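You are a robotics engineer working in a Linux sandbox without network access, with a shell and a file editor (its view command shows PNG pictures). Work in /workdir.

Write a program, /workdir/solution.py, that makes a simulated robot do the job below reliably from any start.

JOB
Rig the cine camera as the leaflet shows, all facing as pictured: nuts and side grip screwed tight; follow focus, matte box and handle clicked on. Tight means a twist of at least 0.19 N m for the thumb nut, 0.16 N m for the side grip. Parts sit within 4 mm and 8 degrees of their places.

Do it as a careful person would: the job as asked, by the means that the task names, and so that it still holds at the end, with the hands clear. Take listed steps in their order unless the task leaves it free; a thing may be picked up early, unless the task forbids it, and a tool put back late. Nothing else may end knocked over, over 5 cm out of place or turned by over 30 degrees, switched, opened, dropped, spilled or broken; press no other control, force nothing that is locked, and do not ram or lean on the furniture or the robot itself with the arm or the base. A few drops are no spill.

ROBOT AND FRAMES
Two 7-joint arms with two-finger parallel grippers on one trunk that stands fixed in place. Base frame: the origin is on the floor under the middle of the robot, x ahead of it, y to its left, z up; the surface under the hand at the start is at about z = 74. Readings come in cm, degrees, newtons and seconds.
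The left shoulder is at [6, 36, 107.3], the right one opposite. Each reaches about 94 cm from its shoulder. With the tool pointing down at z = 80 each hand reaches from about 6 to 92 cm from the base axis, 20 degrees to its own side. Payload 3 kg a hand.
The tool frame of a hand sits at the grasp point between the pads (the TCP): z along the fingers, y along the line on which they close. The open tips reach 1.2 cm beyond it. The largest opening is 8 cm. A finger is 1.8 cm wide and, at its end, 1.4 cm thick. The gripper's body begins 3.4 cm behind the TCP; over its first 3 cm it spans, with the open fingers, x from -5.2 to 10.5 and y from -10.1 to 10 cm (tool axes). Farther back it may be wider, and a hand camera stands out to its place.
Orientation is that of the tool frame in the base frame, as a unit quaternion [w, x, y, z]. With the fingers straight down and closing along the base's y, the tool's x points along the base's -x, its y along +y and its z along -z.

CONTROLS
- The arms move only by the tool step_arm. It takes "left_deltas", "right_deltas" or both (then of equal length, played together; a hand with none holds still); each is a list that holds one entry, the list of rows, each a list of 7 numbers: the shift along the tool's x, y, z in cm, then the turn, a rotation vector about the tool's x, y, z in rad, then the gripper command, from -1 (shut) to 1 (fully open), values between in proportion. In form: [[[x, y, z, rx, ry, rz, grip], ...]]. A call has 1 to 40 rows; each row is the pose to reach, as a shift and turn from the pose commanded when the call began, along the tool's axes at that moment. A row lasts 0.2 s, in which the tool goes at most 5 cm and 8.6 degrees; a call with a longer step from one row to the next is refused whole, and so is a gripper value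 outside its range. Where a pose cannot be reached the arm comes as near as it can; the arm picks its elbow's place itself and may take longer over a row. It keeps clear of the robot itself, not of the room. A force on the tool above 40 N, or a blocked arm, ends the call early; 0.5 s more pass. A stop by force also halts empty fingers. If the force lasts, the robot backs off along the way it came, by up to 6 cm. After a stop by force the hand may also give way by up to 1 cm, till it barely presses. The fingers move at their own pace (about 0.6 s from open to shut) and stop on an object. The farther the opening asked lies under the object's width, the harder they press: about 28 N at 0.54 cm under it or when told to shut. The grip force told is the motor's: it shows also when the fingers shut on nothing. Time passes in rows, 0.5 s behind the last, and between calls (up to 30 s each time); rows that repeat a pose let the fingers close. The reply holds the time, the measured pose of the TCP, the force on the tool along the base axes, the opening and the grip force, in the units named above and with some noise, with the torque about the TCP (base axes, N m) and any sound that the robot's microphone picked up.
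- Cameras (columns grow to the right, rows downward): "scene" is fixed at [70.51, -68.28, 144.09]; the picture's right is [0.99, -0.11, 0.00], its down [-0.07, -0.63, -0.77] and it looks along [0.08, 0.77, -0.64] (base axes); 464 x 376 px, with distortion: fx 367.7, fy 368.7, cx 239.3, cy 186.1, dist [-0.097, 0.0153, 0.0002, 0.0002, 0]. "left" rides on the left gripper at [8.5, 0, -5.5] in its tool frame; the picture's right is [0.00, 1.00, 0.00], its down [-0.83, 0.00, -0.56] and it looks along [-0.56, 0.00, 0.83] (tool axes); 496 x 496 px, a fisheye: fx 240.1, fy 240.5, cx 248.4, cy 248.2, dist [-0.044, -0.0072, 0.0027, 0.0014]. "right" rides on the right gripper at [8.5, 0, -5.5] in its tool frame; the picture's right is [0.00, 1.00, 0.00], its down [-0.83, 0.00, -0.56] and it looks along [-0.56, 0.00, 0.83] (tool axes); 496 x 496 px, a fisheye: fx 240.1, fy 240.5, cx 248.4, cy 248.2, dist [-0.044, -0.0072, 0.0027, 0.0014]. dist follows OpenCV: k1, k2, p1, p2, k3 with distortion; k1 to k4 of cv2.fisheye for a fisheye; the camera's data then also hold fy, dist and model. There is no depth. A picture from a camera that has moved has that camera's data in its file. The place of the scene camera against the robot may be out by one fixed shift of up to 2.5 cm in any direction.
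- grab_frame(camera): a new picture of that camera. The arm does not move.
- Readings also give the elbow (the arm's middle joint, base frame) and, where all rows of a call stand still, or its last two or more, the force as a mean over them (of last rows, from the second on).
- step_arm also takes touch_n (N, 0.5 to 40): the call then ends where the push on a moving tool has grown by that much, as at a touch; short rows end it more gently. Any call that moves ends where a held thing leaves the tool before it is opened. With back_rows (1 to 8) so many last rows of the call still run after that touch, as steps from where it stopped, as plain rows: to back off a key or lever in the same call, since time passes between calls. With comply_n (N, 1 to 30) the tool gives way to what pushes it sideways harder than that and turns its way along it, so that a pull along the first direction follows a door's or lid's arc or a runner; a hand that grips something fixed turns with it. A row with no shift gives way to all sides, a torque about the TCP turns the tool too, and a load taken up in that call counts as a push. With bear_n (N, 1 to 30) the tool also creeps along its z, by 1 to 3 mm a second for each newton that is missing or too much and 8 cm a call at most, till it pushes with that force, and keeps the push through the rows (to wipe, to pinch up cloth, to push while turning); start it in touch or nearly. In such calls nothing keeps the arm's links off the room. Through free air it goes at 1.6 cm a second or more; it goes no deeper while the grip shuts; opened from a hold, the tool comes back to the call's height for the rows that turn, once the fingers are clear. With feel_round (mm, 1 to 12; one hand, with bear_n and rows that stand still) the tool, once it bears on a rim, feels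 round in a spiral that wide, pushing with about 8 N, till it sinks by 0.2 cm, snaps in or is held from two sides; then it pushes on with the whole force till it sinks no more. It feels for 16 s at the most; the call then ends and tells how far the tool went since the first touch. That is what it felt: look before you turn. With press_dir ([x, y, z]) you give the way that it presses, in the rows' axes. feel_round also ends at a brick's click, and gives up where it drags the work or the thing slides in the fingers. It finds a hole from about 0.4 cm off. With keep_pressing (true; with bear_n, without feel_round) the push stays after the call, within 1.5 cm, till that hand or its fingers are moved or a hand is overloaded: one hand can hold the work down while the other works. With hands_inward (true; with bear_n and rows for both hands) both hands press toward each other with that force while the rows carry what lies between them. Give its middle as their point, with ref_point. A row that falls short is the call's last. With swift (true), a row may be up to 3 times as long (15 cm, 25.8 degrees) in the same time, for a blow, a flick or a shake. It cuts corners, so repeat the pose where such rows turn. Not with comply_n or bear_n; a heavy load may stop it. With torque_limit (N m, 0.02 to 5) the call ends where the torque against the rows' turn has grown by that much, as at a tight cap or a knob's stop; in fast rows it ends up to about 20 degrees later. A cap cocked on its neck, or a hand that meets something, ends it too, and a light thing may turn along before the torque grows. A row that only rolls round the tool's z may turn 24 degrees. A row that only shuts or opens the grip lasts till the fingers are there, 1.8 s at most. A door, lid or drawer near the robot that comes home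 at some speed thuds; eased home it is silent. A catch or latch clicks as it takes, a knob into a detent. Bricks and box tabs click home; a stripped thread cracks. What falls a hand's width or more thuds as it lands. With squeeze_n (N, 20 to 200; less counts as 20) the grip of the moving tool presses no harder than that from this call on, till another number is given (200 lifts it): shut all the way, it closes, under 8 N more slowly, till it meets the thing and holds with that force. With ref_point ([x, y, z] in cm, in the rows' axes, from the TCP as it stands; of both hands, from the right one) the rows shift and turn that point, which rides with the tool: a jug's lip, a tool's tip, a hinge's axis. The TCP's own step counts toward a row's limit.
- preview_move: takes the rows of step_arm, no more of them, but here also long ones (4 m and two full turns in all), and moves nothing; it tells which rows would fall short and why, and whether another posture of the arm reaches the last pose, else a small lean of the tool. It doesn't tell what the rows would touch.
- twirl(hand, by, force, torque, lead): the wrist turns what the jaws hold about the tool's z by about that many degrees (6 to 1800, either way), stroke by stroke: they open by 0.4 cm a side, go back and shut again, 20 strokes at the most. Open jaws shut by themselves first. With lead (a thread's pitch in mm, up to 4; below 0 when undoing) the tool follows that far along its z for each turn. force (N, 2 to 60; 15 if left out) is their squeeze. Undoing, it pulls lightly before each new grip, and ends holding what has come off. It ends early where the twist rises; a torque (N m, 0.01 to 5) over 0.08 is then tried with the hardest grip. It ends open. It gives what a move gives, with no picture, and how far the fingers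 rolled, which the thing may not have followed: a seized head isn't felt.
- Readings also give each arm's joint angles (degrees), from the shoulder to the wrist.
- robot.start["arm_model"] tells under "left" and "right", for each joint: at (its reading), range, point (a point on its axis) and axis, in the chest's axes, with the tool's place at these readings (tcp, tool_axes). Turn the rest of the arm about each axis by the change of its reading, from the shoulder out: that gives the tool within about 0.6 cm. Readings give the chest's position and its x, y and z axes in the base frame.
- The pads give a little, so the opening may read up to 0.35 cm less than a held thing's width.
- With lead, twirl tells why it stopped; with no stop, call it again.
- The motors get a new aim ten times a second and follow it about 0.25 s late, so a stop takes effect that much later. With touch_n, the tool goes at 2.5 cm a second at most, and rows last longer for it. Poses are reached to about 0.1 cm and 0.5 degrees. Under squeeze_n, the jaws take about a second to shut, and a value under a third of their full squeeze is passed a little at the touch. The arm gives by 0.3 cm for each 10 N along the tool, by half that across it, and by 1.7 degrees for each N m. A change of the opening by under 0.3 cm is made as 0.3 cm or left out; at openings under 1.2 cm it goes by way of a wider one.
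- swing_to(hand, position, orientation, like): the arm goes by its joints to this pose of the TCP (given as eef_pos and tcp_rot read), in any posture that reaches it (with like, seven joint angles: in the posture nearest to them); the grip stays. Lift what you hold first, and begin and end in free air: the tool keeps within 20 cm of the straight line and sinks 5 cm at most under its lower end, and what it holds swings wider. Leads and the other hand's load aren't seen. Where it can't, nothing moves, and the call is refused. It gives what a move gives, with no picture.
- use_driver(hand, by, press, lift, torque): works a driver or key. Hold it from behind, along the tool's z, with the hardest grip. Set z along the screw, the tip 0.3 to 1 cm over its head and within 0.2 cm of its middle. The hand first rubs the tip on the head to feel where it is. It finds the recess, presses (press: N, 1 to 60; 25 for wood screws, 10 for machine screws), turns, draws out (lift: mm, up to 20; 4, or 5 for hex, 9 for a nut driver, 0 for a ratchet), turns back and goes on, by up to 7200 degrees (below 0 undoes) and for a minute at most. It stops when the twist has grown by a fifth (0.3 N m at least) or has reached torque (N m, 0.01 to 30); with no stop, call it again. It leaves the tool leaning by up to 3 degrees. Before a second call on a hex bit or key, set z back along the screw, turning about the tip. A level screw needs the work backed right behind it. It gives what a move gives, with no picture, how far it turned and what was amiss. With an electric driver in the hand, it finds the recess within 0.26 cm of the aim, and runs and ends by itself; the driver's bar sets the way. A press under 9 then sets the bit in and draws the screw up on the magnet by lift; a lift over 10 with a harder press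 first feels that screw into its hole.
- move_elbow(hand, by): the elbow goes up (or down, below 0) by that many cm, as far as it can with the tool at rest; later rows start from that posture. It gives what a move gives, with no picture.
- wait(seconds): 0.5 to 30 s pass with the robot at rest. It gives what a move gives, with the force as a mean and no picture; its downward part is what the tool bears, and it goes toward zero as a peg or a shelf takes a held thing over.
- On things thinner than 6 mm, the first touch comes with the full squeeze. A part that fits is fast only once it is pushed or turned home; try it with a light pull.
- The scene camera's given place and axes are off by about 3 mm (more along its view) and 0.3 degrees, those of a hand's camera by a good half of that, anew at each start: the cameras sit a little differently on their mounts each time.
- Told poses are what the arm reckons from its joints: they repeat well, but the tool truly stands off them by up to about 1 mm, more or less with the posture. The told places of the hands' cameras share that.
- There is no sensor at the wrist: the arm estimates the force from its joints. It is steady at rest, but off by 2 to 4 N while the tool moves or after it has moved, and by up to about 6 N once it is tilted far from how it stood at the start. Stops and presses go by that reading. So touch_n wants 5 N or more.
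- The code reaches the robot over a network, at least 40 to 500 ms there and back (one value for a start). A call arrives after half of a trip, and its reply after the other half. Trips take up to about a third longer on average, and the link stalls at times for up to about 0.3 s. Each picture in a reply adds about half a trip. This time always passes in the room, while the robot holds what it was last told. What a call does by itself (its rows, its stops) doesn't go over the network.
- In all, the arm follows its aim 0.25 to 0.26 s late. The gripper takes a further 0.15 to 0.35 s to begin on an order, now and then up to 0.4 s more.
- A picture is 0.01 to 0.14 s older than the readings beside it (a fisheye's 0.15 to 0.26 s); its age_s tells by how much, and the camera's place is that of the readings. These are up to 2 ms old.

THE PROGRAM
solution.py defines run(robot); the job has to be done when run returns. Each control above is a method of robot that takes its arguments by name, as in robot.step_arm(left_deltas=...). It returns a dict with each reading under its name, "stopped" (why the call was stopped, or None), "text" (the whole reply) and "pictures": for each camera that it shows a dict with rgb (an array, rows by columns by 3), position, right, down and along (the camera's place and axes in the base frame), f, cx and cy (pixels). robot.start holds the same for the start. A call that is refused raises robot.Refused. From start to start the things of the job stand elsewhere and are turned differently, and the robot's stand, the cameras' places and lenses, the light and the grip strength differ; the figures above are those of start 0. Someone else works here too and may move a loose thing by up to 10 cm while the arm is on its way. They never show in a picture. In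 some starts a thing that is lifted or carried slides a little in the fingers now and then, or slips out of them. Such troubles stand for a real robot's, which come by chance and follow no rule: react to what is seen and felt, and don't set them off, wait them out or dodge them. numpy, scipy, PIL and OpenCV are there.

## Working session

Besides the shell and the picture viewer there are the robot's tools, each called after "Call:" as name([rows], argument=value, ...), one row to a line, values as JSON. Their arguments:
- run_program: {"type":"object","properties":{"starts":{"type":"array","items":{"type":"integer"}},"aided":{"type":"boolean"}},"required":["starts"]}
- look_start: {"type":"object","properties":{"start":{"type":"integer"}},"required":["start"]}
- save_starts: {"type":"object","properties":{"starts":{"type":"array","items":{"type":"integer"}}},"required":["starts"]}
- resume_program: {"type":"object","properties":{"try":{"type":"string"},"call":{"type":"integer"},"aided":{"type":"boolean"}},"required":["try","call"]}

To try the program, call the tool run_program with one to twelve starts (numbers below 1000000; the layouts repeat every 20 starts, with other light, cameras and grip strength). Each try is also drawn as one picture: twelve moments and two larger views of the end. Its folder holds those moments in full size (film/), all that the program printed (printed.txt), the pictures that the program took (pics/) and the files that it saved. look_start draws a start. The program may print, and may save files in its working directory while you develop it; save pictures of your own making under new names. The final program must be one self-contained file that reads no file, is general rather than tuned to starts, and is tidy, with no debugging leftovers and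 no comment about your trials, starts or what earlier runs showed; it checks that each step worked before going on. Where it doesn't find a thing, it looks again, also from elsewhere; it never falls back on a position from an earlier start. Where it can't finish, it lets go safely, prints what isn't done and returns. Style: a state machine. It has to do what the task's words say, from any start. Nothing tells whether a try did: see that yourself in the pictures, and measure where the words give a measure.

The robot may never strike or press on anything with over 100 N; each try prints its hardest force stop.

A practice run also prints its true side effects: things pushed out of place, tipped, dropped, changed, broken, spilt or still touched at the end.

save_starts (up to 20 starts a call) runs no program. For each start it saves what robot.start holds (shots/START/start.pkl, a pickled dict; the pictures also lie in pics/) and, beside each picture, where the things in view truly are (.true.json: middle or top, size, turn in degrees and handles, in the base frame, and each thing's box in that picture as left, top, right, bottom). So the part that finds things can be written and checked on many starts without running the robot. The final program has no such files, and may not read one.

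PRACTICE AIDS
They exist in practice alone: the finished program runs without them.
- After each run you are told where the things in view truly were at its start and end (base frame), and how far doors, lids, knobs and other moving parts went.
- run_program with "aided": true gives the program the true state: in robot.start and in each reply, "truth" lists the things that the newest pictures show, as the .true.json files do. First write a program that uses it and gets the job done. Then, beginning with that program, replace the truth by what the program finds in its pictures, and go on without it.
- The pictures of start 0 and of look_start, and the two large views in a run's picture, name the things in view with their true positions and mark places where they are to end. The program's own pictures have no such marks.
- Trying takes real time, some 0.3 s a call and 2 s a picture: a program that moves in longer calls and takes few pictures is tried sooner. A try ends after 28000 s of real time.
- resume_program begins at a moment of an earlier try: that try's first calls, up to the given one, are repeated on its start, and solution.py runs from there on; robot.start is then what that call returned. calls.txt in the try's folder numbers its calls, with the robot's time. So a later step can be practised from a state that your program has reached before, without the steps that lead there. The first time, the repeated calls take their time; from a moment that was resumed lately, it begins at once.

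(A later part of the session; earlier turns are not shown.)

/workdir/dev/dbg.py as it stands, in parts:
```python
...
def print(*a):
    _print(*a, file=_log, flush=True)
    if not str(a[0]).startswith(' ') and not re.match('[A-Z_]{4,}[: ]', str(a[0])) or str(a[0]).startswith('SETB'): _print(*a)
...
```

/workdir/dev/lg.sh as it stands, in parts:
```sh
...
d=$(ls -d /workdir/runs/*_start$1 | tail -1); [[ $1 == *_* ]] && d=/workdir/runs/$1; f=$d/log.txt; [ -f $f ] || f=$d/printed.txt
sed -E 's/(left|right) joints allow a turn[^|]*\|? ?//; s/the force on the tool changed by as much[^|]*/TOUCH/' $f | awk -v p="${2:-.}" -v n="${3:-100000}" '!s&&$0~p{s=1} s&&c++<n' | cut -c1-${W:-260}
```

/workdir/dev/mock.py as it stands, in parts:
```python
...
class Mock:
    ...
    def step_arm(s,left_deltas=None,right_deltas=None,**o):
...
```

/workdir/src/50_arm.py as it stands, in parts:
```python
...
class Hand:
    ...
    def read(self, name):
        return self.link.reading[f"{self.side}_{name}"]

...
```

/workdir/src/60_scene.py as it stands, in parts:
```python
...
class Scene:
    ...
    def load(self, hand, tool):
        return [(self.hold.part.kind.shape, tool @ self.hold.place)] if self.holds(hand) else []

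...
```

```bash
cd /workdir && cat > /tmp/a34.py <<'EOF'
import re,glob,collections
C=collections.Counter()
for f in sorted(glob.glob('/workdir/runs/0[2-4]*/log.txt')):
    if int(f.split('/')[3][:3])<28: continue
    seqs=[];G=set()
    for l in open(f):
        m=re.match(r'SCREW: (.*) t\d+',l)
        if m: seqs.append(m.group(1)[0]+':')
        if 'torque_limit' in l and seqs:
            h=re.search(r't\d+ (\w) n',l).group(1)
            if seqs[-1].endswith(':'): seqs[-1]+=h+'G'+re.search(r' G(\d+)',l).group(1)+' '
            m=re.search(r'stopped in row (\d+)',l); seqs[-1]+=m.group(1) if m else '.'
    print(f.split('/')[3][:3]+f.split('/')[3][9:],' | '.join(seqs))
EOF
python3 /tmp/a34.py | cut -c1-150; grep -n -m3 -B3 -A3 "hardest at 40" runs/046_start298/log.txt | head -12 | sed -E 's/(left|right) joints allow a turn[^|]*\|? ?//; s/ J-?[0-9]+(,-?[0-9]+){6} / /' | cut -c1-330
```

```text
02811 s:rG28 33 | t:rG28 6.....3.33 | t:rG28 48
02812 s:rG26 34 | t:rG26 55 | t:rG26 8...43
02815 s:rG39 43 | t:rG38 43 | t:rG39 48
02819 s:rG27 33 | t:rG27 7..33 | t:rG27 .33
0282 s:rG35 33 | t:rG35 34 | t:rG34 35
0283 s:rG31 33 | t:rG31 63 | t:rG31 83
02834 s:rG27 33 | t:rG27 73 | t:rG27 4.33
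0285 s:rG29 33 | t:rG29 .35 | t:rG29 ..34
0286 s:rG43 33 | t:rG42 47 | t:rG42 48
0287 s:rG32 33 | t:rG32 73 | t:rG32 67
0290 s:rG28 33 | t:rG28 43 | t:rG28 .33
02913 s:rG32 33 | t:rG32 .33 | t:rG32 68
02918 s:rG27 43 | t:rG27 64 | t:lG27 78
02921 s:rG41 33 | t:rG41 33 | t:rG41 34
02924 s:rG29 33 | t:rG29 ............. | t:rG29 ............. | t:rG30 ............. | t:lG29 ............. | t:rG29 ............. | t:lG30 .5........
02928 s:rG28 34 | t:rG28 84 | t:rG28 43
02932 s:rG26 33 | t:rG26 57 | t:rG26 83
0299 s:rG33 33 | t:rG33 6.33 | t:rG33 6.34
03141 
037202 s:rG33 33 | t:rG33 .33 | t:rG33 43
037218 s:rG33 33 | t:rG33 74 | t:rG33 .33
037226 s:rG36 33 | t:rG37 47 | t:rG36 37
037229 s:rG25 43 | t:rG26 48 | t:rG25 7....33
037252 s:rG25 33 | t:rG25 6..4.3...4.43 | t:rG26 84
037257 s:rG37 33 | t:lG36 63 | t:rG37 58
037277 s:rG33 33 | t:rG33 35 | t:rG33 46
03741 s:rG38 33 | t:rG38 33 | t:rG38 44
038203 s:rG40 33
038205 s:rG29 43 | t:rG29 44 | t:rG29 33
038211 s:rG30 33
038214 s:rG28 43 | t:rG27 44 | t:rG28 6.43
038216 s:rG44 33 | t:rG44 35 | t:rG44 43
039203 s:rG40 53 | t:rG40 63 | t:rG40 73
039207 s:rG30 33 | t:rG30 .33 | t:rG30 7.36
039208 s:rG35 33 | t:rG35 44 | t:rG35 44
039210 s:rG25 33 | t:rG25 44 | t:rG24 6.43
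039211 s:rG30 43 | t:rG30 66 | t:rG30 .33
040200 s:rG27 33 | t:rG27 5.5..4.4..3.. | t:lG27 34 | t:rG27 6.63
040210 s:rG25 45 | t:rG25 74 | t:rG24 78
041206 s:rG32 33 | t:rG32 54 | t:rG33 53
041211 s:rG30 33 | t:rG30 8.33 | t:rG30 73
041230 s:rG37 33 | t:rG37 63 | t:lG37 43
045281 s:rG34 33 | t:rG34 83 | t:rG34 34
045284 s:rG34 33 | t:rG34 63 | t:rG34 33
045289 s:rG38 33 | t:rG38 83 | t:rG38 63
045290 s:rG40 33 | t:rG40 63 | t:lG40 53
045291 s:rG32 33 | t:rG32 43 | t:rG32 63
045293 s:rG39 33 | t:rG39 44 | t:rG39 44
045298 s:rG29 33
04568 s:rG37 33 | t:rG38 35 | t:rG38 38
046289 s:rG38 33 | t:rG38 63 | t:rG38 63
046290 s:rG40 33 | t:rG40 73 | t:lG40 8.33
046293 s:rG39 33
046298 s:rG30 33 | t:rG29 7....3..4...3 | t:lG29 84 | t:lG29 68
118-   #83 t232 l n3  -> [57.68, 14.93, 77.87] w1.79 F[1, -1, -2] G29 Tz0.02 yaw10 
119-     height 0.17
120-RELEASE: follow focus t232 cpu108
121:   #84 t233 l n1  -> [57.69, 14.92, 77.89] w2.26 F[0, 0, 1] G0 Tz0.10 yaw10 stops so far: 1, the hardest at 40 N | stopped in row 1 (left hand): the force on the tool passed its limit at 40 N (the readings are from after the stop); the commanded pose is now the measured one
122:   #85 t235 l n7  -> [57.48, 15.0, 84.87] w2.28 F[-2, -2, 0] G0 Tz0.02 yaw10 stops so far: 1, the hardest at 40 N
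123-   #86 view 19 left
124-     refit_rig rod base 0.54*0.00 moved [0.02, -0.01, -0.03] [0.0, -0.0, -0.0] ERR [-0.06, -0.04, -0.03] yaw 0.1 tilt 0.0/0.0
125-     fit follow focus 0.49*0.85 moved [-0.01, 0.02, 0.02] [-0.3, 0.4, -0.1] ERR [-0.11, -0.06, 0.01] yaw 0.0 tilt 0.5/0.0
126-PLAN side grip right p0 mount lean 0/0 op 5.0/5.0 goal [53.  -1.9 74.9] 10 y [0.  0.  7.3] w3.0
127-APPROACH: side grip t235 cpu109
128:   #87 t238 r n1  -> [45.99, -47.0, 106.01] w5.00 F[-1, -1, 2] G0 Tz0.10 yaw180 stops so far: 1, the hardest at 40 N
129-   #88 t244 l n27  -> [45.97, 46.98, 106.05] w2.28 F[1, -3, 0] G0 Tz0.16 yaw180 stops so far: 1, the hardest at 40 N
```

```bash
cd /workdir && ls -d runs/025* runs/024*; for d in runs/025*; do cut -c1-220 $d/printed.txt | head -50; done; ls dev/*.py | tr '\n' ' '; grep -n "" runs/037_start252/calls.txt | sed -n 1,5p; grep -n "torque_limit" runs/037_start252/log.txt | cut -c1-90 | head -8
```

```text
runs/024_start21
runs/025_start21
dev/arm.py dev/base.py dev/c.py dev/col1.py dev/col2.py dev/dbg.py dev/drop.py dev/e1.py dev/e2.py dev/e3.py dev/e4.py dev/e5.py dev/e6.py dev/e7.py dev/e8.py dev/exp_arm.py dev/exp_nut.py dev/exp_screw.py dev/fake.py dev/final_v1.py dev/final_v2.py dev/fit1.py dev/fit2.py dev/g1.py dev/g2.py dev/g3.py dev/g4.py dev/g5.py dev/g6.py dev/ins.py dev/io_.py dev/leaf.py dev/lib.py dev/light.py dev/ls.py dev/mfit.py dev/mock.py dev/peg.py dev/rv.py dev/show1.py dev/st.py dev/sub.py dev/sv.py dev/t1.py dev/t10.py dev/t11.py dev/t12.py dev/t13.py dev/t14.py dev/t15.py dev/t16.py dev/t17.py dev/t2.py dev/t3.py dev/t30.py dev/t31.py dev/t33.py dev/t4.py dev/t5.py dev/t6.py dev/t7.py dev/t8.py dev/t9.py dev/tfit.py dev/tile.py dev/tmount.py dev/tolerant.py dev/truth.py dev/unused.py dev/views.py dev/w1.py dev/w2.py dev/w3.py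 dev/w4.py dev/w5.py dev/w6.py dev/x.py 1:1 2.5 s step_arm
2:2 5.5 s step_arm
3:3 5.8 s grab_frame
4:4 8.6 s step_arm
5:5 8.9 s grab_frame
177:   #134 t313 r n8 {'torque_limit': 0.2} -> [53.0, -13.88, 82.28] w2.73 F[0, 2, 2] G25 
182:   #139 t320 r n8 {'torque_limit': 0.2} -> [53.04, -13.96, 82.25] w2.75 F[0, 2, 4] G24
512:   #343 t802 r n8 {'torque_limit': 0.23} -> [56.3, -7.82, 87.68] w2.37 F[-1, -1, 2] G2
517:   #348 t811 r n8 {'torque_limit': 0.23} -> [56.32, -7.87, 87.68] w2.37 F[0, 2, 2] G25
522:   #353 t820 r n8 {'torque_limit': 0.23} -> [56.34, -7.88, 87.66] w2.37 F[1, 0, 1] G25
527:   #358 t828 r n8 {'torque_limit': 0.23} -> [56.32, -7.81, 87.69] w2.42 F[2, 2, 1] G25
532:   #363 t837 r n8 {'torque_limit': 0.23} -> [56.3, -7.81, 87.62] w2.37 F[2, 2, 2] G25 
537:   #368 t845 r n8 {'torque_limit': 0.23} -> [56.29, -7.84, 87.67] w2.42 F[2, 2, 2] G25
```

```bash
cd /workdir && cat dev/exp_nut.py; ls runs/025_start21 | head; sed -E 's/(left|right) joints allow a turn[^|]*\|? ?//' runs/025_start21/log.txt | cut -c1-200 | head -70; sed -n 505,580p runs/037_start252/log.txt | cut -c1-130 | head -30
```

```text
import numpy as np, re
def run(robot):
    log=open('log.txt','w')
    def P(*a): print(*a,file=log,flush=True)
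    S=dict(r=robot.start,at=0.0,g=3.4/4-1)
    def nut(r):
        p=np.array(S['r']['right_eef_pos']); ts=[t for t in r.get('truth') or [] if t['name']=='thumb nut']
        if not ts: return None
        t=min(ts,key=lambda t:np.linalg.norm(np.array(t['centre'])-p)); return t['yaw'],t['centre'][2]
    def yaw(r):
        w,x,y,z=r['right_tcp_rot']; return np.degrees(np.arctan2(2*(x*y+w*z),1-2*(y*y+z*z)))
    def rows(l,**k):
        r=S['r']=robot.step_arm(right_deltas=[l],**k); return r
    def grip(w):
        S['g']=w/4-1; return rows([[0,0,0,0,0,0,S['g']]])
    def roll(a,step,dz=0,**k):
        n=int(abs(a)/step)+1; y0=yaw(S['r'])
        r=rows([[0,0,dz*s,0,0,float(np.radians(a*s)),S['g']] for s in np.linspace(0,1,n+1)],**k)
        S['at']+= a if not r['stopped'] else (y0-yaw(r)+180)%360-180
        return r
    def back(dz=0):
        grip(3.4); roll(-S['at'],22,dz); grip(0)
    def stop(r):
        m=re.search(r'stopped in row (\d+)',r['text']); return m and int(m[1])
    r=robot.grab_frame(camera='right'); P('start',nut(r),r['text'][-600:]); grip(0); turned=0
    k=0; ladder=[0.08,0.12,0.16,0.2,0.23]
    while turned<2120:
        size=min(160,2120-turned); out=[]
        while S['at']<size-60:
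            L=ladder[k%5]; k+=1; out.append((L,stop(roll(15,3,torque_limit=L))))
            if len(out)>=3: break
        r=roll(size-S['at'],16); turned+=size
        P('free',turned,out,nut(r),'yaw %.1f'%yaw(r)); back()
    for size in [10]*9+[30]*3:
        if S['at']>120: back()
        r0=S['r']; r=roll(size,5); turned+=size; t1=r['right_ft_torque'][2]; n1=nut(r); r2=rows([[0,0,0,0,0,0,S['g']]]*3); r3=grip(3.4); r4=rows([[0,0,0,0,0,0,S['g']]]*3)
        P('nudge',turned,'yaw %.1f'%yaw(r),n1,nut(r4),'T %.2f %.2f open %.2f'%(t1,r2['right_ft_torque'][2],r4['right_ft_torque'][2])); grip(0)
    for rep in range(3):
        for L in [0.23,0.3,0.36,0.42,0.5,0.6]:
            back(); r=roll(15,3,torque_limit=L); P('tight',L,stop(r),nut(r),r['right_ft_torque'][2])
    back(); r=roll(90,22); P('fast',nut(r),r['right_ft_torque'][2]); back(); r=roll(60,2); P('slow',nut(r),r['right_ft_torque'][2]); back()
    for T in (0.2,0.25,0.35):
        r=S['r']=robot.twirl(hand='right',by=40,torque=T,lead=0.2,force=30); P('twirl',T,nut(r),'yaw %.1f'%yaw(r),[l for l in r['text'].split('\n') if not re.match(r'(t|left_[\w ]+|right_[\w ]+|chest \w+):',l)])
    P([t for t in r['truth'] if t['name']=='thumb nut'])
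calls.txt
film
film.png
log.txt
pics
printed.txt
solution.py
start (87.0, 87.3) taken
free 160 [(0.08, None), (0.12, None), (0.16, None)] (-75.0, 87.3) yaw 149.1
free 320 [(0.2, 6), (0.23, None), (0.08, None)] (125.0, 87.3) yaw 148.7
free 480 [(0.12, None), (0.16, 6), (0.2, 5)] (-35.0, 87.2) yaw 148.9
free 640 [(0.23, None), (0.08, 5), (0.12, None)] (165.0, 87.2) yaw 148.9
free 800 [(0.16, None), (0.2, 7), (0.23, None)] (6.0, 87.1) yaw 149.2
free 960 [(0.08, None), (0.12, 7), (0.16, None)] (-154.0, 87.1) yaw 149.4
free 1120 [(0.2, None), (0.23, None), (0.08, 3)] (45.0, 87.0) yaw 149.1
free 1280 [(0.12, 6), (0.16, None), (0.2, None)] (-115.0, 87.0) yaw 148.9
free 1440 [(0.23, None), (0.08, 6), (0.12, None)] (86.0, 86.9) yaw 149.1
free 1600 [(0.16, None), (0.2, None), (0.23, None)] (-75.0, 86.9) yaw 149.1
free 1760 [(0.08, 4), (0.12, 5), (0.16, 6)] (125.0, 86.9) yaw 149.1
free 1920 [(0.2, None), (0.23, None), (0.08, None)] (-35.0, 86.8) yaw 148.9
free 2080 [(0.12, 4), (0.16, 7), (0.2, None)] (165.0, 86.8) yaw 148.7
free 2120 [] (125.0, 86.8) yaw -91.1
nudge 2130 yaw -61.2 (115.0, 86.7) (115.0, 86.7) T 0.11 0.10 open 0.11
nudge 2140 yaw -71.3 (105.0, 86.7) (105.0, 86.7) T 0.01 -0.01 open -0.03
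nudge 2150 yaw -81.1 (95.0, 86.7) (95.0, 86.7) T 0.13 0.14 open 0.14
nudge 2160 yaw -90.8 (85.0, 86.7) (85.0, 86.7) T 0.06 0.03 open 0.01
nudge 2170 yaw -100.9 (75.0, 86.7) (75.0, 86.7) T 0.25 0.21 open 0.10
nudge 2180 yaw -110.8 (65.0, 86.7) (65.0, 86.7) T 0.11 -0.03 open -0.10
nudge 2190 yaw -120.9 (60.0, 86.7) (60.0, 86.7) T 0.30 0.14 open 0.15
nudge 2200 yaw -131.1 (59.0, 86.7) (60.0, 86.7) T -0.02 -0.05 open -0.03
nudge 2210 yaw -140.5 (56.0, 86.7) (56.0, 86.7) T 0.30 0.11 open -0.02
nudge 2240 yaw -171.1 (47.0, 86.7) (47.0, 86.7) T 0.26 0.24 open 0.19
nudge 2270 yaw 159.3 (46.0, 86.7) (46.0, 86.7) T 0.10 -0.03 open 0.00
nudge 2300 yaw -81.1 (46.0, 86.7) (46.0, 86.7) T 0.04 -0.07 open -0.03
tight 0.23 4 (47.0, 86.7) -0.28
tight 0.3 6 (47.0, 86.7) -0.08
tight 0.36 5 (47.0, 86.7) -0.05
tight 0.42 7 (47.0, 86.7) 0.09
tight 0.5 None (46.0, 86.7) 0.35
tight 0.6 7 (46.0, 86.7) 0.24
tight 0.23 7 (46.0, 86.7) 0.0
tight 0.3 6 (46.0, 86.7) -0.12
tight 0.36 7 (46.0, 86.7) -0.13
tight 0.42 None (45.0, 86.7) 0.33
tight 0.5 None (45.0, 86.7) 0.22
tight 0.6 None (45.0, 86.7) 0.41
tight 0.23 7 (44.0, 86.7) -0.09
tight 0.3 7 (45.0, 86.7) -0.07
tight 0.36 None (44.0, 86.7) 0.24
tight 0.42 7 (44.0, 86.7) 0.08
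tight 0.5 None (44.0, 86.7) 0.28
tight 0.6 None (44.0, 86.7) 0.32
fast (43.0, 86.7) 0.3
slow (42.0, 86.7) 0.29
twirl 0.2 (42.0, 86.7) yaw -63.7 ['fingers rolled: 2.0', 'strokes: 2', 'stopped: the twist at the wrist rose to the torque asked for']
twirl 0.25 (41.0, 86.7) yaw -103.8 ['fingers rolled: 40.0', 'strokes: 1']
twirl 0.35 (41.0, 86.7) yaw -143.9 ['fingers rolled: 40.0', 'strokes: 1']
[{'name': 'thumb nut', 'centre': [49.2, -12.1, 86.7], 'size': [2.5, 2.5, 1.5], 'yaw': 41.0, 'tilt': 0, 'foot_top_z': [86.0, 87.5]}, {'name': 'thumb nut', 'centre': [47.4, -34.4, 75.1], 'size': [2.5, 2
   #336 t786 r n1  -> [56.38, -7.81, 87.6] w3.40 F[0, 1, 3] G0 Tz0.05 yaw105 J30,21,-0,121,1,38,103 
   #337 t789 r n11  -> [56.36, -7.79, 87.7] w3.40 F[1, 2, 1] G0 Tz0.01 yaw-54 J-2,25,32,120,-20,40,-83 
   #338 t790 r n1  -> [56.31, -7.82, 87.69] w2.42 F[-2, 0, 2] G24 Tz0.03 yaw-55 J-2,25,32,121,-20,40,-83 
   #339 t794 r n13  -> [56.34, -7.9, 87.61] w2.37 F[2, -2, 0] G25 Tz0.12 yaw115 J29,21,-0,121,0,38,93 
   #340 t795 r n1  -> [56.26, -7.77, 87.64] w3.36 F[1, 0, 0] G0 Tz0.01 yaw115 J29,21,-0,121,0,38,94 
   #341 t798 r n10  -> [56.32, -7.82, 87.68] w3.36 F[2, -1, 1] G0 Tz-0.03 yaw-54 J-3,25,33,121,-21,40,-82 
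   #342 t799 r n1  -> [56.3, -7.82, 87.68] w2.42 F[2, 0, 0] G25 Tz-0.04 yaw-55 J-3,25,33,121,-21,40,-82 
   #343 t802 r n8 {'torque_limit': 0.23} -> [56.3, -7.82, 87.68] w2.37 F[-1, -1, 2] G25 Tz-0.21 yaw-63 J-2,24,31,121,-20,40,-74 st
   #344 t804 r n7  -> [56.32, -7.83, 87.66] w2.37 F[-2, 1, 4] G25 Tz-0.04 yaw-100 J5,23,25,121,-15,39,-41 
   #345 t805 r n1  -> [56.32, -7.84, 87.66] w3.36 F[0, 2, 2] G0 Tz-0.04 yaw-100 J5,23,25,121,-15,39,-41 
   #346 t807 r n4  -> [56.33, -7.8, 87.66] w3.36 F[1, 1, 2] G0 Tz0.01 yaw-54 J-3,25,32,121,-21,40,-82 
   #347 t808 r n1  -> [56.3, -7.82, 87.66] w2.42 F[2, 1, 2] G25 Tz0.05 yaw-54 J-3,25,32,121,-21,40,-82 
   #348 t811 r n8 {'torque_limit': 0.23} -> [56.32, -7.87, 87.68] w2.37 F[0, 2, 2] G25 Tz0.07 yaw-72 J0,24,29,121,-18,39,-66 
   #349 t813 r n5  -> [56.31, -7.82, 87.66] w2.39 F[2, 0, 1] G25 Tz0.07 yaw-99 J5,23,24,121,-15,38,-41 
   #350 t814 r n1  -> [56.31, -7.82, 87.66] w3.38 F[1, -1, 2] G0 Tz0.08 yaw-99 J5,23,24,121,-15,39,-41 
   #351 t816 r n4  -> [56.31, -7.81, 87.61] w3.38 F[1, 0, 2] G0 Tz0.12 yaw-54 J-2,25,32,121,-21,39,-82 
   #352 t817 r n1  -> [56.36, -7.91, 87.66] w2.42 F[2, 1, 2] G25 Tz0.08 yaw-55 J-2,25,32,121,-21,40,-82 
   #353 t820 r n8 {'torque_limit': 0.23} -> [56.34, -7.88, 87.66] w2.37 F[1, 0, 1] G25 Tz-0.03 yaw-72 J0,24,29,121,-18,39,-66 
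   #354 t822 r n5  -> [56.33, -7.91, 87.64] w2.39 F[1, -1, 2] G25 Tz0.08 yaw-99 J5,23,24,121,-15,38,-41 
   #355 t823 r n1  -> [56.33, -7.9, 87.64] w3.38 F[2, 0, 1] G0 Tz0.05 yaw-99 J5,23,24,122,-15,38,-41 
   #356 t825 r n4  -> [56.33, -7.8, 87.7] w3.38 F[1, 0, 2] G0 Tz-0.18 yaw-54 J-2,25,32,121,-20,39,-83 
   #357 t826 r n1  -> [56.33, -7.82, 87.69] w2.42 F[1, 1, 2] G26 Tz-0.09 yaw-54 J-2,25,32,121,-20,39,-83 
   #358 t828 r n8 {'torque_limit': 0.23} -> [56.32, -7.81, 87.69] w2.42 F[2, 2, 1] G25 Tz-0.07 yaw-60 J-1,24,31,121,-20,39,-78 sto
   #359 t830 r n7  -> [56.33, -7.85, 87.66] w2.39 F[2, 1, 1] G25 Tz-0.17 yaw-99 J5,23,24,122,-15,38,-42 
   #360 t832 r n1  -> [56.33, -7.85, 87.66] w3.38 F[1, 1, 1] G0 Tz-0.10 yaw-99 J5,23,24,122,-15,38,-42 
   #361 t833 r n4  -> [56.33, -7.81, 87.62] w3.38 F[2, 2, 1] G0 Tz0.05 yaw-54 J-2,25,32,121,-20,39,-83 
   #362 t834 r n1  -> [56.3, -7.82, 87.63] w2.42 F[0, 1, 2] G25 Tz0.07 yaw-54 J-2,25,32,121,-20,39,-83 
   #363 t837 r n8 {'torque_limit': 0.23} -> [56.3, -7.81, 87.62] w2.37 F[2, 2, 2] G25 Tz0.20 yaw-72 J1,24,28,121,-18,39,-66 
   #364 t839 r n5  -> [56.31, -7.86, 87.61] w2.39 F[1, 0, 2] G25 Tz-0.10 yaw-99 J6,23,24,122,-14,38,-42 
   #365 t840 r n1  -> [56.31, -7.85, 87.61] w3.38 F[0, 1, 2] G0 Tz-0.07 yaw-99 J6,23,24,122,-14,38,-42 
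```

```bash
cd /workdir && cat > /tmp/a35.py <<'EOF'
import re,glob,collections,numpy as np
R=collections.defaultdict(list)
for f in sorted(glob.glob('/workdir/runs/0[2-4]*/log.txt')):
    if int(f.split('/')[3][:3])<28 or '029_start24' in f: continue
    L=open(f).read().split('\n'); kind=None; state=None
    for i,l in enumerate(L):
        m=re.match(r'([A-Z_]+): (.*) t\d+',l)
        if m: state,kind=m.group(1),m.group(2)[0]; seen=False
        if state!='SCREW' or not l.startswith('   #'): continue
        T=lambda s:float(re.search(r'Tz(-?[\d.]+)',s).group(1))
        if 'torque_limit' in l:
            G=int(re.search(r' G(\d+)',l).group(1)); g=min(3,max(0,(G-23)//5))
            if seen: R[kind,'tight',g].append((T(L[i+1]),T(L[i+2]),T(L[i-1]),G))
            seen=True
        elif re.search(r' n(9|1\d) ',l) and int(re.search(r' G(\d+)',l).group(1))>10 and not seen:
            G=int(re.search(r' G(\d+)',l).group(1)); g=min(3,max(0,(G-23)//5))
            R[kind,'free',g].append((T(l),T(L[i+1]),T(L[i-1]),G))
for k in sorted(R):
    A=np.array(R[k]); d=A[:,0]-A[:,1]; print(k,len(A),'G %.0f after %.2f opened %.2f before %.2f diff %.3f +- %.3f'%(A[:,3].mean(),*A[:,:3].mean(0),d.mean(),d.std()/np.sqrt(len(d))))
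EOF
python3 /tmp/a35.py
```

```text
('s', 'free', 0) 112 G 26 after 0.02 opened 0.01 before 0.01 diff 0.014 +- 0.007
('s', 'free', 1) 184 G 30 after 0.00 opened -0.01 before -0.00 diff 0.013 +- 0.006
('s', 'free', 2) 122 G 35 after 0.02 opened 0.02 before 0.01 diff 0.005 +- 0.008
('s', 'free', 3) 154 G 40 after -0.03 opened -0.04 before -0.05 diff 0.011 +- 0.006
('s', 'tight', 0) 10 G 26 after 0.23 opened -0.04 before -0.02 diff 0.270 +- 0.023
('s', 'tight', 1) 17 G 30 after 0.28 opened 0.02 before -0.02 diff 0.261 +- 0.015
('s', 'tight', 2) 11 G 35 after 0.34 opened 0.01 before 0.05 diff 0.335 +- 0.025
('s', 'tight', 3) 14 G 40 after 0.29 opened -0.05 before -0.04 diff 0.341 +- 0.027
('t', 'free', 0) 215 G 26 after 0.02 opened 0.02 before 0.02 diff 0.008 +- 0.005
('t', 'free', 1) 337 G 30 after -0.01 opened -0.01 before -0.01 diff 0.007 +- 0.004
('t', 'free', 2) 240 G 35 after 0.02 opened 0.01 before -0.00 diff 0.009 +- 0.005
('t', 'free', 3) 264 G 40 after -0.01 opened -0.02 before -0.02 diff 0.012 +- 0.005
('t', 'tight', 0) 58 G 26 after 0.03 opened 0.00 before 0.03 diff 0.030 +- 0.008
('t', 'tight', 1) 68 G 29 after 0.05 opened -0.01 before 0.03 diff 0.063 +- 0.012
('t', 'tight', 2) 26 G 34 after 0.13 opened -0.02 before -0.00 diff 0.147 +- 0.027
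('t', 'tight', 3) 27 G 40 after 0.15 opened -0.02 before -0.03 diff 0.178 +- 0.023
```

```bash
cd /workdir && sed -n 580,590p runs/037_start252/log.txt | cut -c1-130; cat > solution.py <<'EOF'
import numpy as np, re, pickle
def run(robot):
    S=dict(r=robot.start,g=3.4/4-1); out=[]
    def nut(r):
        p=np.array(S['r']['right_eef_pos']); ts=[t for t in r.get('truth') or [] if t['name']=='thumb nut']
        if not ts: return None
        t=min(ts,key=lambda t:np.linalg.norm(np.array(t['centre'])-p)); return t['yaw'],t['centre'][2]
    def yaw(r):
        w,x,y,z=r['right_tcp_rot']; return np.degrees(np.arctan2(2*(x*y+w*z),1-2*(y*y+z*z)))
    def rows(l,**k):
        r=S['r']=robot.step_arm(right_deltas=[l],**k); return r
    def grip(w):
        S['g']=w/4-1; return rows([[0,0,0,0,0,0,S['g']]])
    def roll(a,step):
        n=int(abs(a)/step)+1
        return rows([[0,0,0,0,0,float(np.radians(a*s)),S['g']] for s in np.linspace(0,1,n+1)[1:]])
    def note(rep,k,r): out.append((rep,k,yaw(r),r['right_ft_torque'][2],r['right_grip_width'],r['right_gripper_force'],nut(r),r['t']))
    for rep in range(12):
        note(rep,-2,grip(3.4)); note(rep,-1,grip(0))
        for k in range(20): note(rep,k,roll(2.5,3))
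        note(rep,20,grip(3.4)); roll(-50,22); r=robot.grab_frame(camera='right') if rep%4==0 else None
        if r: print(rep,nut(r))
    pickle.dump(out,open('out.pkl','wb'))
EOF
```

```text
PLAN thumb nut right p0 mount lean 0/0 op 3.0/4.5 goal [64.7 -7.9 85.9] 90 y [0.  0.  1.8] w2.5
APPROACH: thumb nut t915 cpu60
   #408 t917 r n1  -> [56.32, -7.82, 94.67] w3.00 F[0, 1, 1] G0 Tz-0.09 yaw-100 J5,15,25,120,-8,46,-45 
   #409 t920 r n8  -> [56.49, -27.0, 87.22] w3.00 F[2, 2, 1] G0 Tz-0.05 yaw-90 J-9,14,19,135,-8,32,-74 
   #410 t922 r n9 {'touch_n': 12} -> [56.47, -26.94, 83.17] w3.00 F[2, 2, 2] G0 Tz0.26 yaw-90 J-8,20,17,134,-12,27,-71 
   #411 view 56 right
     fit thumb nut 0.75*0.89 moved [0.01, -0.08, 0.01] [0.1, 0.0, -0.0] ERR [-0.0, 0.0, 0.06] yaw 0.0 tilt 0.1/0.0
GRASP: thumb nut t922 cpu60
   #412 t924 r n1  -> [56.47, -26.99, 82.24] w3.00 F[2, 1, 2] G0 Tz0.02 yaw-90 J-7,21,16,134,-13,26,-71 
   #413 t928 r n15 {'touch_n': 7} -> [56.53, -26.97, 76.35] w3.00 F[0, 2, 3] G0 Tz0.10 yaw-90 J-4,30,12,132,-18,20,-67 
   #414 t929 r n1  -> [56.54, -26.98, 76.31] w2.42 F[0, 2, 2] G25 Tz0.00 yaw-90 J-4,30,12,132,-18,20,-67 
```

Call:
resume_program(try="037_start252", call=366, aided=true)

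```text
start 252: the program ran to its end; ended at 1150 s after 291 calls; force stops 0; side effects: none; picture: runs/047_start252/film.png
truly, at the start (base frame, cm): rod base middle [66.1, -6.2, 80.5], turned 8.0 degrees; cine camera middle [74.1, 21.0, 77.9], turned -89.0 degrees; orange filter frame middle [58.4, 28.9, 79.6], turned -89.0 degrees; teal filter frame middle [58.3, 33.4, 79.6], turned -89.0 degrees; brick battery middle [62.7, 16.7, 78.0], turned -89.0 degrees; top plate middle [60.4, -49.0, 75.7], turned -71.0 degrees; cage post middle [66.5, -27.0, 78.0], turned -90.0 degrees; cage post middle [66.5, -32.0, 78.0], turned -90.0 degrees; camera microphone middle [72.0, -33.6, 76.4], turned -90.0 degrees; field monitor middle [74.5, -43.0, 78.0], turned -90.0 degrees; follow focus middle [59.5, 22.4, 77.0], turned -89.0 degrees; matte box middle [67.5, 44.0, 76.6], turned -80.0 degrees; thumb nut middle [56.5, -27.0, 75.1], turned 90.0 degrees; thumb nut middle [56.5, -32.5, 75.1], turned 90.0 degrees; side grip middle [61.5, -29.5, 78.8], turned 90.0 degrees; top handle middle [77.5, -29.0, 77.4], turned -90.0 degrees
truly, at the end (base frame, cm): rod base middle [58.7, -3.2, 80.5], turned -90.0 degrees; cine camera middle [60.6, -2.8, 81.5], turned -91.0 degrees; orange filter frame middle [60.6, 7.6, 83.8], turned -91.0 degrees; teal filter frame middle [60.6, 5.8, 83.8], turned -91.0 degrees; brick battery middle [62.7, 16.7, 78.0], turned -89.0 degrees; top plate middle [60.5, -5.8, 86.1], turned -91.0 degrees; cage post middle [56.3, -7.8, 81.6], turned -90.0 degrees; cage post middle [64.7, -7.9, 81.6], turned -62.0 degrees; camera microphone middle [72.0, -33.6, 76.4], turned -90.0 degrees; field monitor middle [74.5, -43.0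, 78.0], turned -90.0 degrees; follow focus middle [59.0, 1.7, 78.6], turned -90.0 degrees; matte box middle [60.6, 7.5, 81.3], turned -91.0 degrees; thumb nut middle [56.5, -27.0, 75.1], turned 90.0 degrees; thumb nut middle [56.3, -7.9, 86.7], turned 42.0 degrees; side grip middle [52.9, -13.9, 79.4], turned 90.0 degrees; top handle middle [77.5, -29.0, 77.4], turned -90.0 degrees
0 (58.0, 86.7)
4 (51.0, 86.7)
8 (45.0, 86.7)
```

```bash
cd /workdir && cat > /tmp/a36.py <<'EOF'
import pickle,numpy as np,sys
o=pickle.load(open(sys.argv[1],'rb'))
A=np.array([x[:6] for x in o],float); n=int(A[:,0].max())+1; A=A.reshape(n,-1,6)
base=(A[:,0,3]+A[:,-1,3])/2
for k in range(A.shape[1]): print(int(A[0,k,1]),'yaw %.1f T %.3f +- %.3f w %.3f G %.1f'%(A[:,k,2].mean(),(A[:,k,3]-base).mean(),(A[:,k,3]-base).std()/n**.5,A[:,k,4].mean(),A[:,k,5].mean()))
for r in range(n): print(' '.join('%4.0f'%(100*(x-base[r])) for x in A[r,:,3]))
EOF
python3 /tmp/a36.py runs/047_start252/out.pkl
```

```text
-2 yaw -54.3 T 0.003 +- 0.013 w 3.405 G 0.1
-1 yaw -54.3 T 0.026 +- 0.022 w 2.381 G 25.1
0 yaw -56.4 T 0.179 +- 0.049 w 2.382 G 25.0
1 yaw -58.9 T 0.191 +- 0.040 w 2.388 G 25.0
2 yaw -61.3 T 0.209 +- 0.032 w 2.398 G 25.0
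3 yaw -63.8 T 0.245 +- 0.031 w 2.402 G 25.0
4 yaw -66.4 T 0.190 +- 0.029 w 2.410 G 25.0
5 yaw -68.9 T 0.178 +- 0.028 w 2.416 G 25.0
6 yaw -71.5 T 0.192 +- 0.029 w 2.414 G 25.0
7 yaw -74.1 T 0.146 +- 0.028 w 2.412 G 25.0
8 yaw -76.5 T 0.135 +- 0.033 w 2.408 G 24.9
9 yaw -79.0 T 0.132 +- 0.037 w 2.398 G 24.8
10 yaw -81.5 T 0.131 +- 0.035 w 2.392 G 25.1
11 yaw -84.0 T 0.159 +- 0.039 w 2.385 G 25.0
12 yaw -86.5 T 0.164 +- 0.025 w 2.383 G 24.9
13 yaw -88.9 T 0.195 +- 0.032 w 2.386 G 25.0
14 yaw -91.3 T 0.229 +- 0.022 w 2.398 G 24.9
15 yaw -93.8 T 0.236 +- 0.029 w 2.403 G 25.0
16 yaw -96.4 T 0.210 +- 0.021 w 2.413 G 25.1
17 yaw -98.9 T 0.193 +- 0.043 w 2.420 G 25.1
18 yaw -101.4 T 0.184 +- 0.028 w 2.422 G 24.8
19 yaw -104.0 T 0.100 +- 0.029 w 2.418 G 25.0
20 yaw -104.2 T -0.003 +- 0.013 w 3.408 G 0.1
   1    2   44   25   36   25   16   24   11   18   29   38   30   34   22   20   32    7   25   20   11  -10   -0
   2    8   40   30   24   26   26   20   26   24   24   12   26   29   22   15   24   24   12   10   26    2   -2
   7   14    4   26   16   24    4   11   17    7    8   16    9   20   30   29   32   16   10   10    4   -2   -7
   2    3   44   11   12    2    0   -4   -4   -4   -4   -6    8   10   12   24   15   20    8   -8    2    8   -2
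   6   13   31   37   26   25   11    2   17   27   21    1   29   26   31   28   24   13   24    8   14   10   -6
  -2   -2   22   20   14   10   16   22   18    6   -2    1   12   18   22   38   16   30   18    4   15    6    2
  -2   -5    8   34   36   40   30   26   29   22   18   16    8   29   15   32   32   18   31   20   20   18    3
  -8   -4   12   20   30   32   20   24   15   12   -2    4  -10   -8   14   20   14   26   18   28   22   24    8
  -6  -12    2   15   26   19   14   24   20   22   11   17    7   -1   10   10   19   39   28   38   36   24    6
   5   10    8   26   24   40   32   16   32   26   24   26    3   12    4   14   32   42   24   38   16   14   -6
   2    7   -6   -0    6   26   24   18   15    3    4    7    8   -3    4   -4   12   18   28   22   28   12   -2
  -3   -1    3  -12    0   26   32   32   36   12   29   29   30   28    9    9   24   30   28   43   26   16    2
```

```bash
cd /workdir && sed -n 104,122p runs/046_start298/log.txt | sed -E 's/(left|right) joints allow a turn[^|]*\|? ?//; s/ J-?[0-9]+(,-?[0-9]+){6} / /' | cut -c1-200; grep -l "passed its limit" runs/0[2-4]*/log.txt | while read f; do echo $f; grep -B3 -m2 "passed its limit" $f | cut -c1-110; done | tail -60; cat src/10_shape.py | sed -n 95,160p
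```

```text
   #76 view 17 left
     refit_rig rod base 0.55*0.00 moved [-0.01, 0.04, 0.03] [0.0, -0.0, -0.0] ERR [-0.08, -0.03, -0.01] yaw 0.1 tilt 0.0/0.0
     refit_held follow focus 0.46*0.00 0.46*0.00 0.22*0.00 0.20*0.00 moved [-0.09, -0.05, 0.23] [0.1, 1.9, -0.4] ERR [-0.1, -0.06, 0.21] yaw -0.5 tilt 2.0/0.0
   #77 t221 l n8 {'touch_n': 8} -> [57.68, 14.93, 79.71] w1.79 F[0, -2, 0] G29 Tz0.15 yaw10 
   #78 view 18 left
     refit_rig rod base 0.53*0.00 moved [-0.0, -0.0, 0.01] [-0.0, -0.0, -0.0] ERR [-0.09, -0.03, -0.01] yaw 0.1 tilt 0.0/0.0
     refit_held follow focus 0.36*0.00 0.35*0.00 0.23*0.00 0.13*0.00 moved [0.02, 0.0, 0.0] [0.1, -0.1, -0.0] ERR [-0.03, -0.05, 0.2] yaw -0.1 tilt 0.3/2.0
INSERT: follow focus t221 cpu108
   #79 t224 l n2  -> [57.7, 14.93, 79.47] w1.79 F[1, -2, 0] G29 Tz0.10 yaw10 
   #80 t227 l n14 {'touch_n': 7} -> [57.69, 14.9, 78.09] w1.79 F[1, -1, 1] G29 Tz0.26 yaw10 stopped in row 11 (left hand): the force on the tool changed by as much as was asked; the commanded pose now
   #81 t228 l n7 {'touch_n': 7} -> [57.69, 14.91, 78.08] w1.79 F[0, -1, 1] G28 Tz0.15 yaw10 stopped in row 5 (left hand): the force on the tool changed by as much as was asked; the commanded pose now 
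     height 0.38
CLICK: follow focus t228 cpu108
   #82 t231 l n8 {'touch_n': 30} -> [57.68, 14.93, 77.87] w1.79 F[-7, 3, 24] G29 Tz0.07 yaw10 heard: snap
   #83 t232 l n3  -> [57.68, 14.93, 77.87] w1.79 F[1, -1, -2] G29 Tz0.02 yaw10 
     height 0.17
RELEASE: follow focus t232 cpu108
   #84 t233 l n1  -> [57.69, 14.92, 77.89] w2.26 F[0, 0, 1] G0 Tz0.10 yaw10 stops so far: 1, the hardest at 40 N | stopped in row 1 (left hand): the force on the tool passed its limit at 40 N (the rea
   #85 t235 l n7  -> [57.48, 15.0, 84.87] w2.28 F[-2, -2, 0] G0 Tz0.02 yaw10 stops so far: 1, the hardest at 40 N
runs/020_start21/log.txt
SCREW: side grip t165 cpu21
   #76 t216 r n0 {'hand': 'right', 'by': 720, 'force': 20, 'torque': 0.3, 'lead': 1.5} -> [46.08, -18.15, 84.4
   #77 t268 r n0 {'hand': 'right', 'by': 720, 'force': 20, 'torque': 0.3, 'lead': 1.5} -> [46.13, -18.19, 84.3
   #78 t314 r n0 {'hand': 'right', 'by': 720, 'force': 20, 'torque': 0.3, 'lead': 1.5} -> [46.17, -18.24, 85.0
runs/020_start39/log.txt
SCREW: side grip t178 cpu24
   #77 t230 r n0 {'hand': 'right', 'by': 720, 'force': 20, 'torque': 0.3, 'lead': 1.5} -> [46.84, -10.41, 84.3
   #78 t283 r n0 {'hand': 'right', 'by': 720, 'force': 20, 'torque': 0.3, 'lead': 1.5} -> [46.83, -10.39, 84.2
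   #79 t342 r n0 {'hand': 'right', 'by': 720, 'force': 20, 'torque': 0.3, 'lead': 1.5} -> [46.78, -10.34, 85.1
runs/021_start27/log.txt
PLAN top plate right p0 MOVE lean 52/45 op 8.0/8.0 goal [ 62.  -55.5  74. ] -120
APPROACH: top plate t638 cpu61
   #324 t652 r n1  -> [49.98, -12.0, 102.99] w7.95 F[2, 1, 2] Tz-0.17 yaw-180 
   #325 t658 r n30  -> [85.75, -51.98, 83.11] w7.95 F[1, 2, 0] Tz-0.25 yaw-45 stops so far: 1, the hardest at 
top plate: the right hand was held up: stopped in row 30 (right hand): the force on the tool passed its limit 
runs/029_start28/log.txt
   #62 t153 l n14 {'touch_n': 7} -> [52.98, 15.04, 78.07] w1.78 F[0, 2, 0] G28 Tz0.03 yaw-180 J4,28,17,132,-22
     height 0.13
CLICK: follow focus t153 cpu32
   #63 t155 l n8 {'touch_n': 30} -> [52.98, 15.06, 77.86] w1.78 F[-1, 2, 2] G28 Tz0.13 yaw-180 J4,28,17,132,-2
runs/037_start218/log.txt
   #83 t212 l n3  -> [57.46, 14.92, 78.01] w1.79 F[-1, -1, 0] G33 Tz0.10 yaw10 J-11,36,31,122,-38,30,-122 
     height 0.04
RELEASE: follow focus t212 cpu50
   #84 t213 l n1  -> [57.49, 14.96, 78.0] w2.36 F[2, 3, 0] G0 Tz0.17 yaw10 J-11,36,31,122,-38,30,-122 stops so
runs/037_start226/log.txt
GRASP: follow focus t104 cpu51
   #36 t106 l n1  -> [52.42, 31.4, 84.01] w7.14 F[-2, -1, 3] G0 Tz0.11 yaw90 J6,13,1,141,-30,32,-56 
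   #37 t109 l n16 {'touch_n': 7} -> [52.43, 32.95, 78.25] w7.14 F[-1, -2, 3] G0 Tz0.01 yaw90 J7,22,-2,139,-36,
   #38 t111 l n1  -> [52.41, 32.94, 78.29] w5.15 F[0, -2, 3] G36 Tz0.00 yaw89 J7,22,-2,139,-36,24,-52 stops so
runs/039_start207/log.txt
   #97 t216 l n14 {'touch_n': 7} -> [56.05, 0.39, 78.1] w1.77 F[-3, 2, 2] G30 Tz-0.01 yaw0 J25,38,10,111,-10,3
     height 0.20
CLICK: follow focus t216 cpu41
   #98 t218 l n8 {'touch_n': 30} -> [56.03, 0.39, 77.86] w1.77 F[-1, 2, 1] G30 Tz-0.03 yaw0 J25,38,10,111,-11,
runs/046_start298/log.txt
   #83 t232 l n3  -> [57.68, 14.93, 77.87] w1.79 F[1, -1, -2] G29 Tz0.02 yaw10 J-11,37,30,123,-40,29,-120 
     height 0.17
RELEASE: follow focus t232 cpu108
   #84 t233 l n1  -> [57.69, 14.92, 77.89] w2.26 F[0, 0, 1] G0 Tz0.10 yaw10 J-11,37,30,123,-40,29,-120 stops s
def lathe(axis, u, v, profile, paint, sides=20):
    """A body of revolution; u and v place its axis, profile lists (height, radius)."""
    angle = (np.arange(sides) + 0.5) * 2 * np.pi / sides
    grow = 2 / (1 + np.cos(np.pi / sides))
    order = {"x": [2, 0, 1], "y": [0, 2, 1], "z": [0, 1, 2]}[axis]
    rings = [np.c_[u + grow * r * np.cos(angle), v + grow * r * np.sin(angle), np.full(sides, h)]
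             for h, r in profile]
    return Solid(np.array(rings)[..., order], paint)


def rod(axis, u, v, h0, h1, radius, paint, sides=20):
    return lathe(axis, u, v, [(h0, radius), (h1, radius)], paint, sides)


def prism(axis, outline, h0, h1, paint):
    order = {"x": [2, 0, 1], "y": [0, 2, 1], "z": [0, 1, 2]}[axis]
    return Solid(np.array([[(*p, h) for p in outline] for h in (h0, h1)])[..., order], paint)


def cast(bodies, origin, rays):
    """Trace rays through (shape, pose) pairs: depth, body, solid, normal and paint met."""
    depth = np.full(len(rays), np.inf)
    body, part, paint = (np.full(len(rays), -1) for _ in range(3))
    normal = np.zeros_like(rays)

    def passing(centre, radius, start, directions):
        to = centre - start
        return directions @ to > np.sqrt(to @ to - radius ** 2) if to @ to > radius ** 2 \
            else np.ones(len(directions), bool)

    for b, (shape, place) in enumerate(bodies):
        near = np.flatnonzero(passing(apply(place, shape.centre), shape.radius, origin, rays))
        if not len(near):
            continue
        start, local = apply(inverse(place), origin), rays[near] @ place[:3, :3]
        for k, solid in enumerate(shape.solids):
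            some = np.flatnonzero(passing(solid.centre, solid.radius, start, local))
            if not len(some):
                continue
            reach, face = solid.hit(start, local[some])
            closer = reach < depth[near[some]]
            at = near[some[closer]]
            depth[at], body[at], part[at], paint[at] = reach[closer], b, k, solid.paint
            normal[at] = solid.normals[face[closer]] @ place[:3, :3].T
    return depth, body, part, normal, paint


def clearance(movers, others, most=2.0):
    """The least gap between two lists of (shape, pose), up to `most`."""
    if not others:
        return most
    centres = np.array([apply(place, shape.centre) for shape, place in others])
    radii = np.array([shape.radius for shape, _ in others])
    for shape, place in movers:
        gaps = np.linalg.norm(centres - apply(place, shape.centre), axis=1) - radii - shape.radius
        for k in np.flatnonzero(gaps < max(most, 0)):
            other, where = others[k]
            relative = inverse(where) @ place
            reach = max(most, 0.01)
            most = min(most, other.distance(apply(relative, shape.wire), reach),
                       shape.distance(apply(inverse(relative), other.wire), reach))
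    return most


def lowest(bodies):
    return min(apply(place, shape.corners)[:, 2].min() for shape, place in bodies)
```

```bash
cd /workdir && cat > /tmp/a37.py <<'EOF'
import re,glob,collections,numpy as np
D=collections.defaultdict(list)
for f in sorted(glob.glob('/workdir/runs/0[2-4]*/log.txt')):
    if int(f.split('/')[3][:3])<28: continue
    state=''
    for l in open(f):
        m=re.match(r'([A-Z_]{4,}): (.*) t\d+',l)
        if m: state=m.group(1); continue
        m=re.match(r'\s+fit (.*?) ((?:[\d.]+\*[\d.]+ )+)moved',l)
        if m and state=='SURVEY':
            s,a=map(float,m.group(2).split()[-1].split('*')); D[m.group(1)].append((s*a,s,a,f.split('/')[3]))
for k in sorted(D):
    v=sorted(x for x in D[k] if x[3]!='046_start293'); print(k,len(v),'med %.2f'%v[len(v)//2][0],' '.join('%.2f*%.2f'%x[1:3]+('('+x[3][:3]+x[3][9:]+')' if x[0]<.27 else '') for x in v[:6]))
EOF
python3 /tmp/a37.py
```

```text
battery 56 med 0.56 0.45*0.79 0.56*0.79 0.58*0.82 0.60*0.81 0.60*0.83 0.61*0.82
cage post 208 med 0.43 0.00*0.00(0287) 0.00*0.00(0287) 0.00*0.00(02913) 0.00*0.25(037252) 0.27*0.47(037202) 0.43*0.39(0282)
cine camera 98 med 0.41 0.42*0.57(037226) 0.43*0.60(0285) 0.48*0.57 0.50*0.58 0.47*0.64 0.53*0.57
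field monitor 46 med 0.55 0.53*0.77 0.56*0.77 0.56*0.78 0.51*0.87 0.57*0.81 0.58*0.80
follow focus 118 med 0.41 0.44*0.70 0.43*0.72 0.45*0.69 0.45*0.69 0.44*0.71 0.46*0.68
matte box 98 med 0.48 0.46*0.74 0.50*0.77 0.53*0.75 0.51*0.80 0.54*0.77 0.54*0.77
microphone 61 med 0.52 0.55*0.73 0.56*0.75 0.54*0.78 0.59*0.72 0.56*0.76 0.57*0.76
orange filter 91 med 0.41 0.37*0.82 0.41*0.76 0.39*0.82 0.39*0.82 0.38*0.85 0.39*0.83
side grip 107 med 0.64 0.66*0.76 0.63*0.80 0.62*0.82 0.64*0.80 0.63*0.84 0.62*0.86
teal filter 92 med 0.41 0.40*0.83 0.40*0.86 0.41*0.84 0.41*0.84 0.41*0.85 0.43*0.83
thumb nut 143 med 0.58 0.00*0.71(0283) 0.56*0.67 0.56*0.71 0.64*0.64 0.60*0.69 0.62*0.67
top handle 48 med 0.51 0.48*0.85 0.49*0.85 0.51*0.83 0.54*0.83 0.57*0.80 0.60*0.76
top plate 84 med 0.52 0.54*0.69 0.55*0.72 0.51*0.79 0.57*0.71 0.54*0.76 0.62*0.67
```

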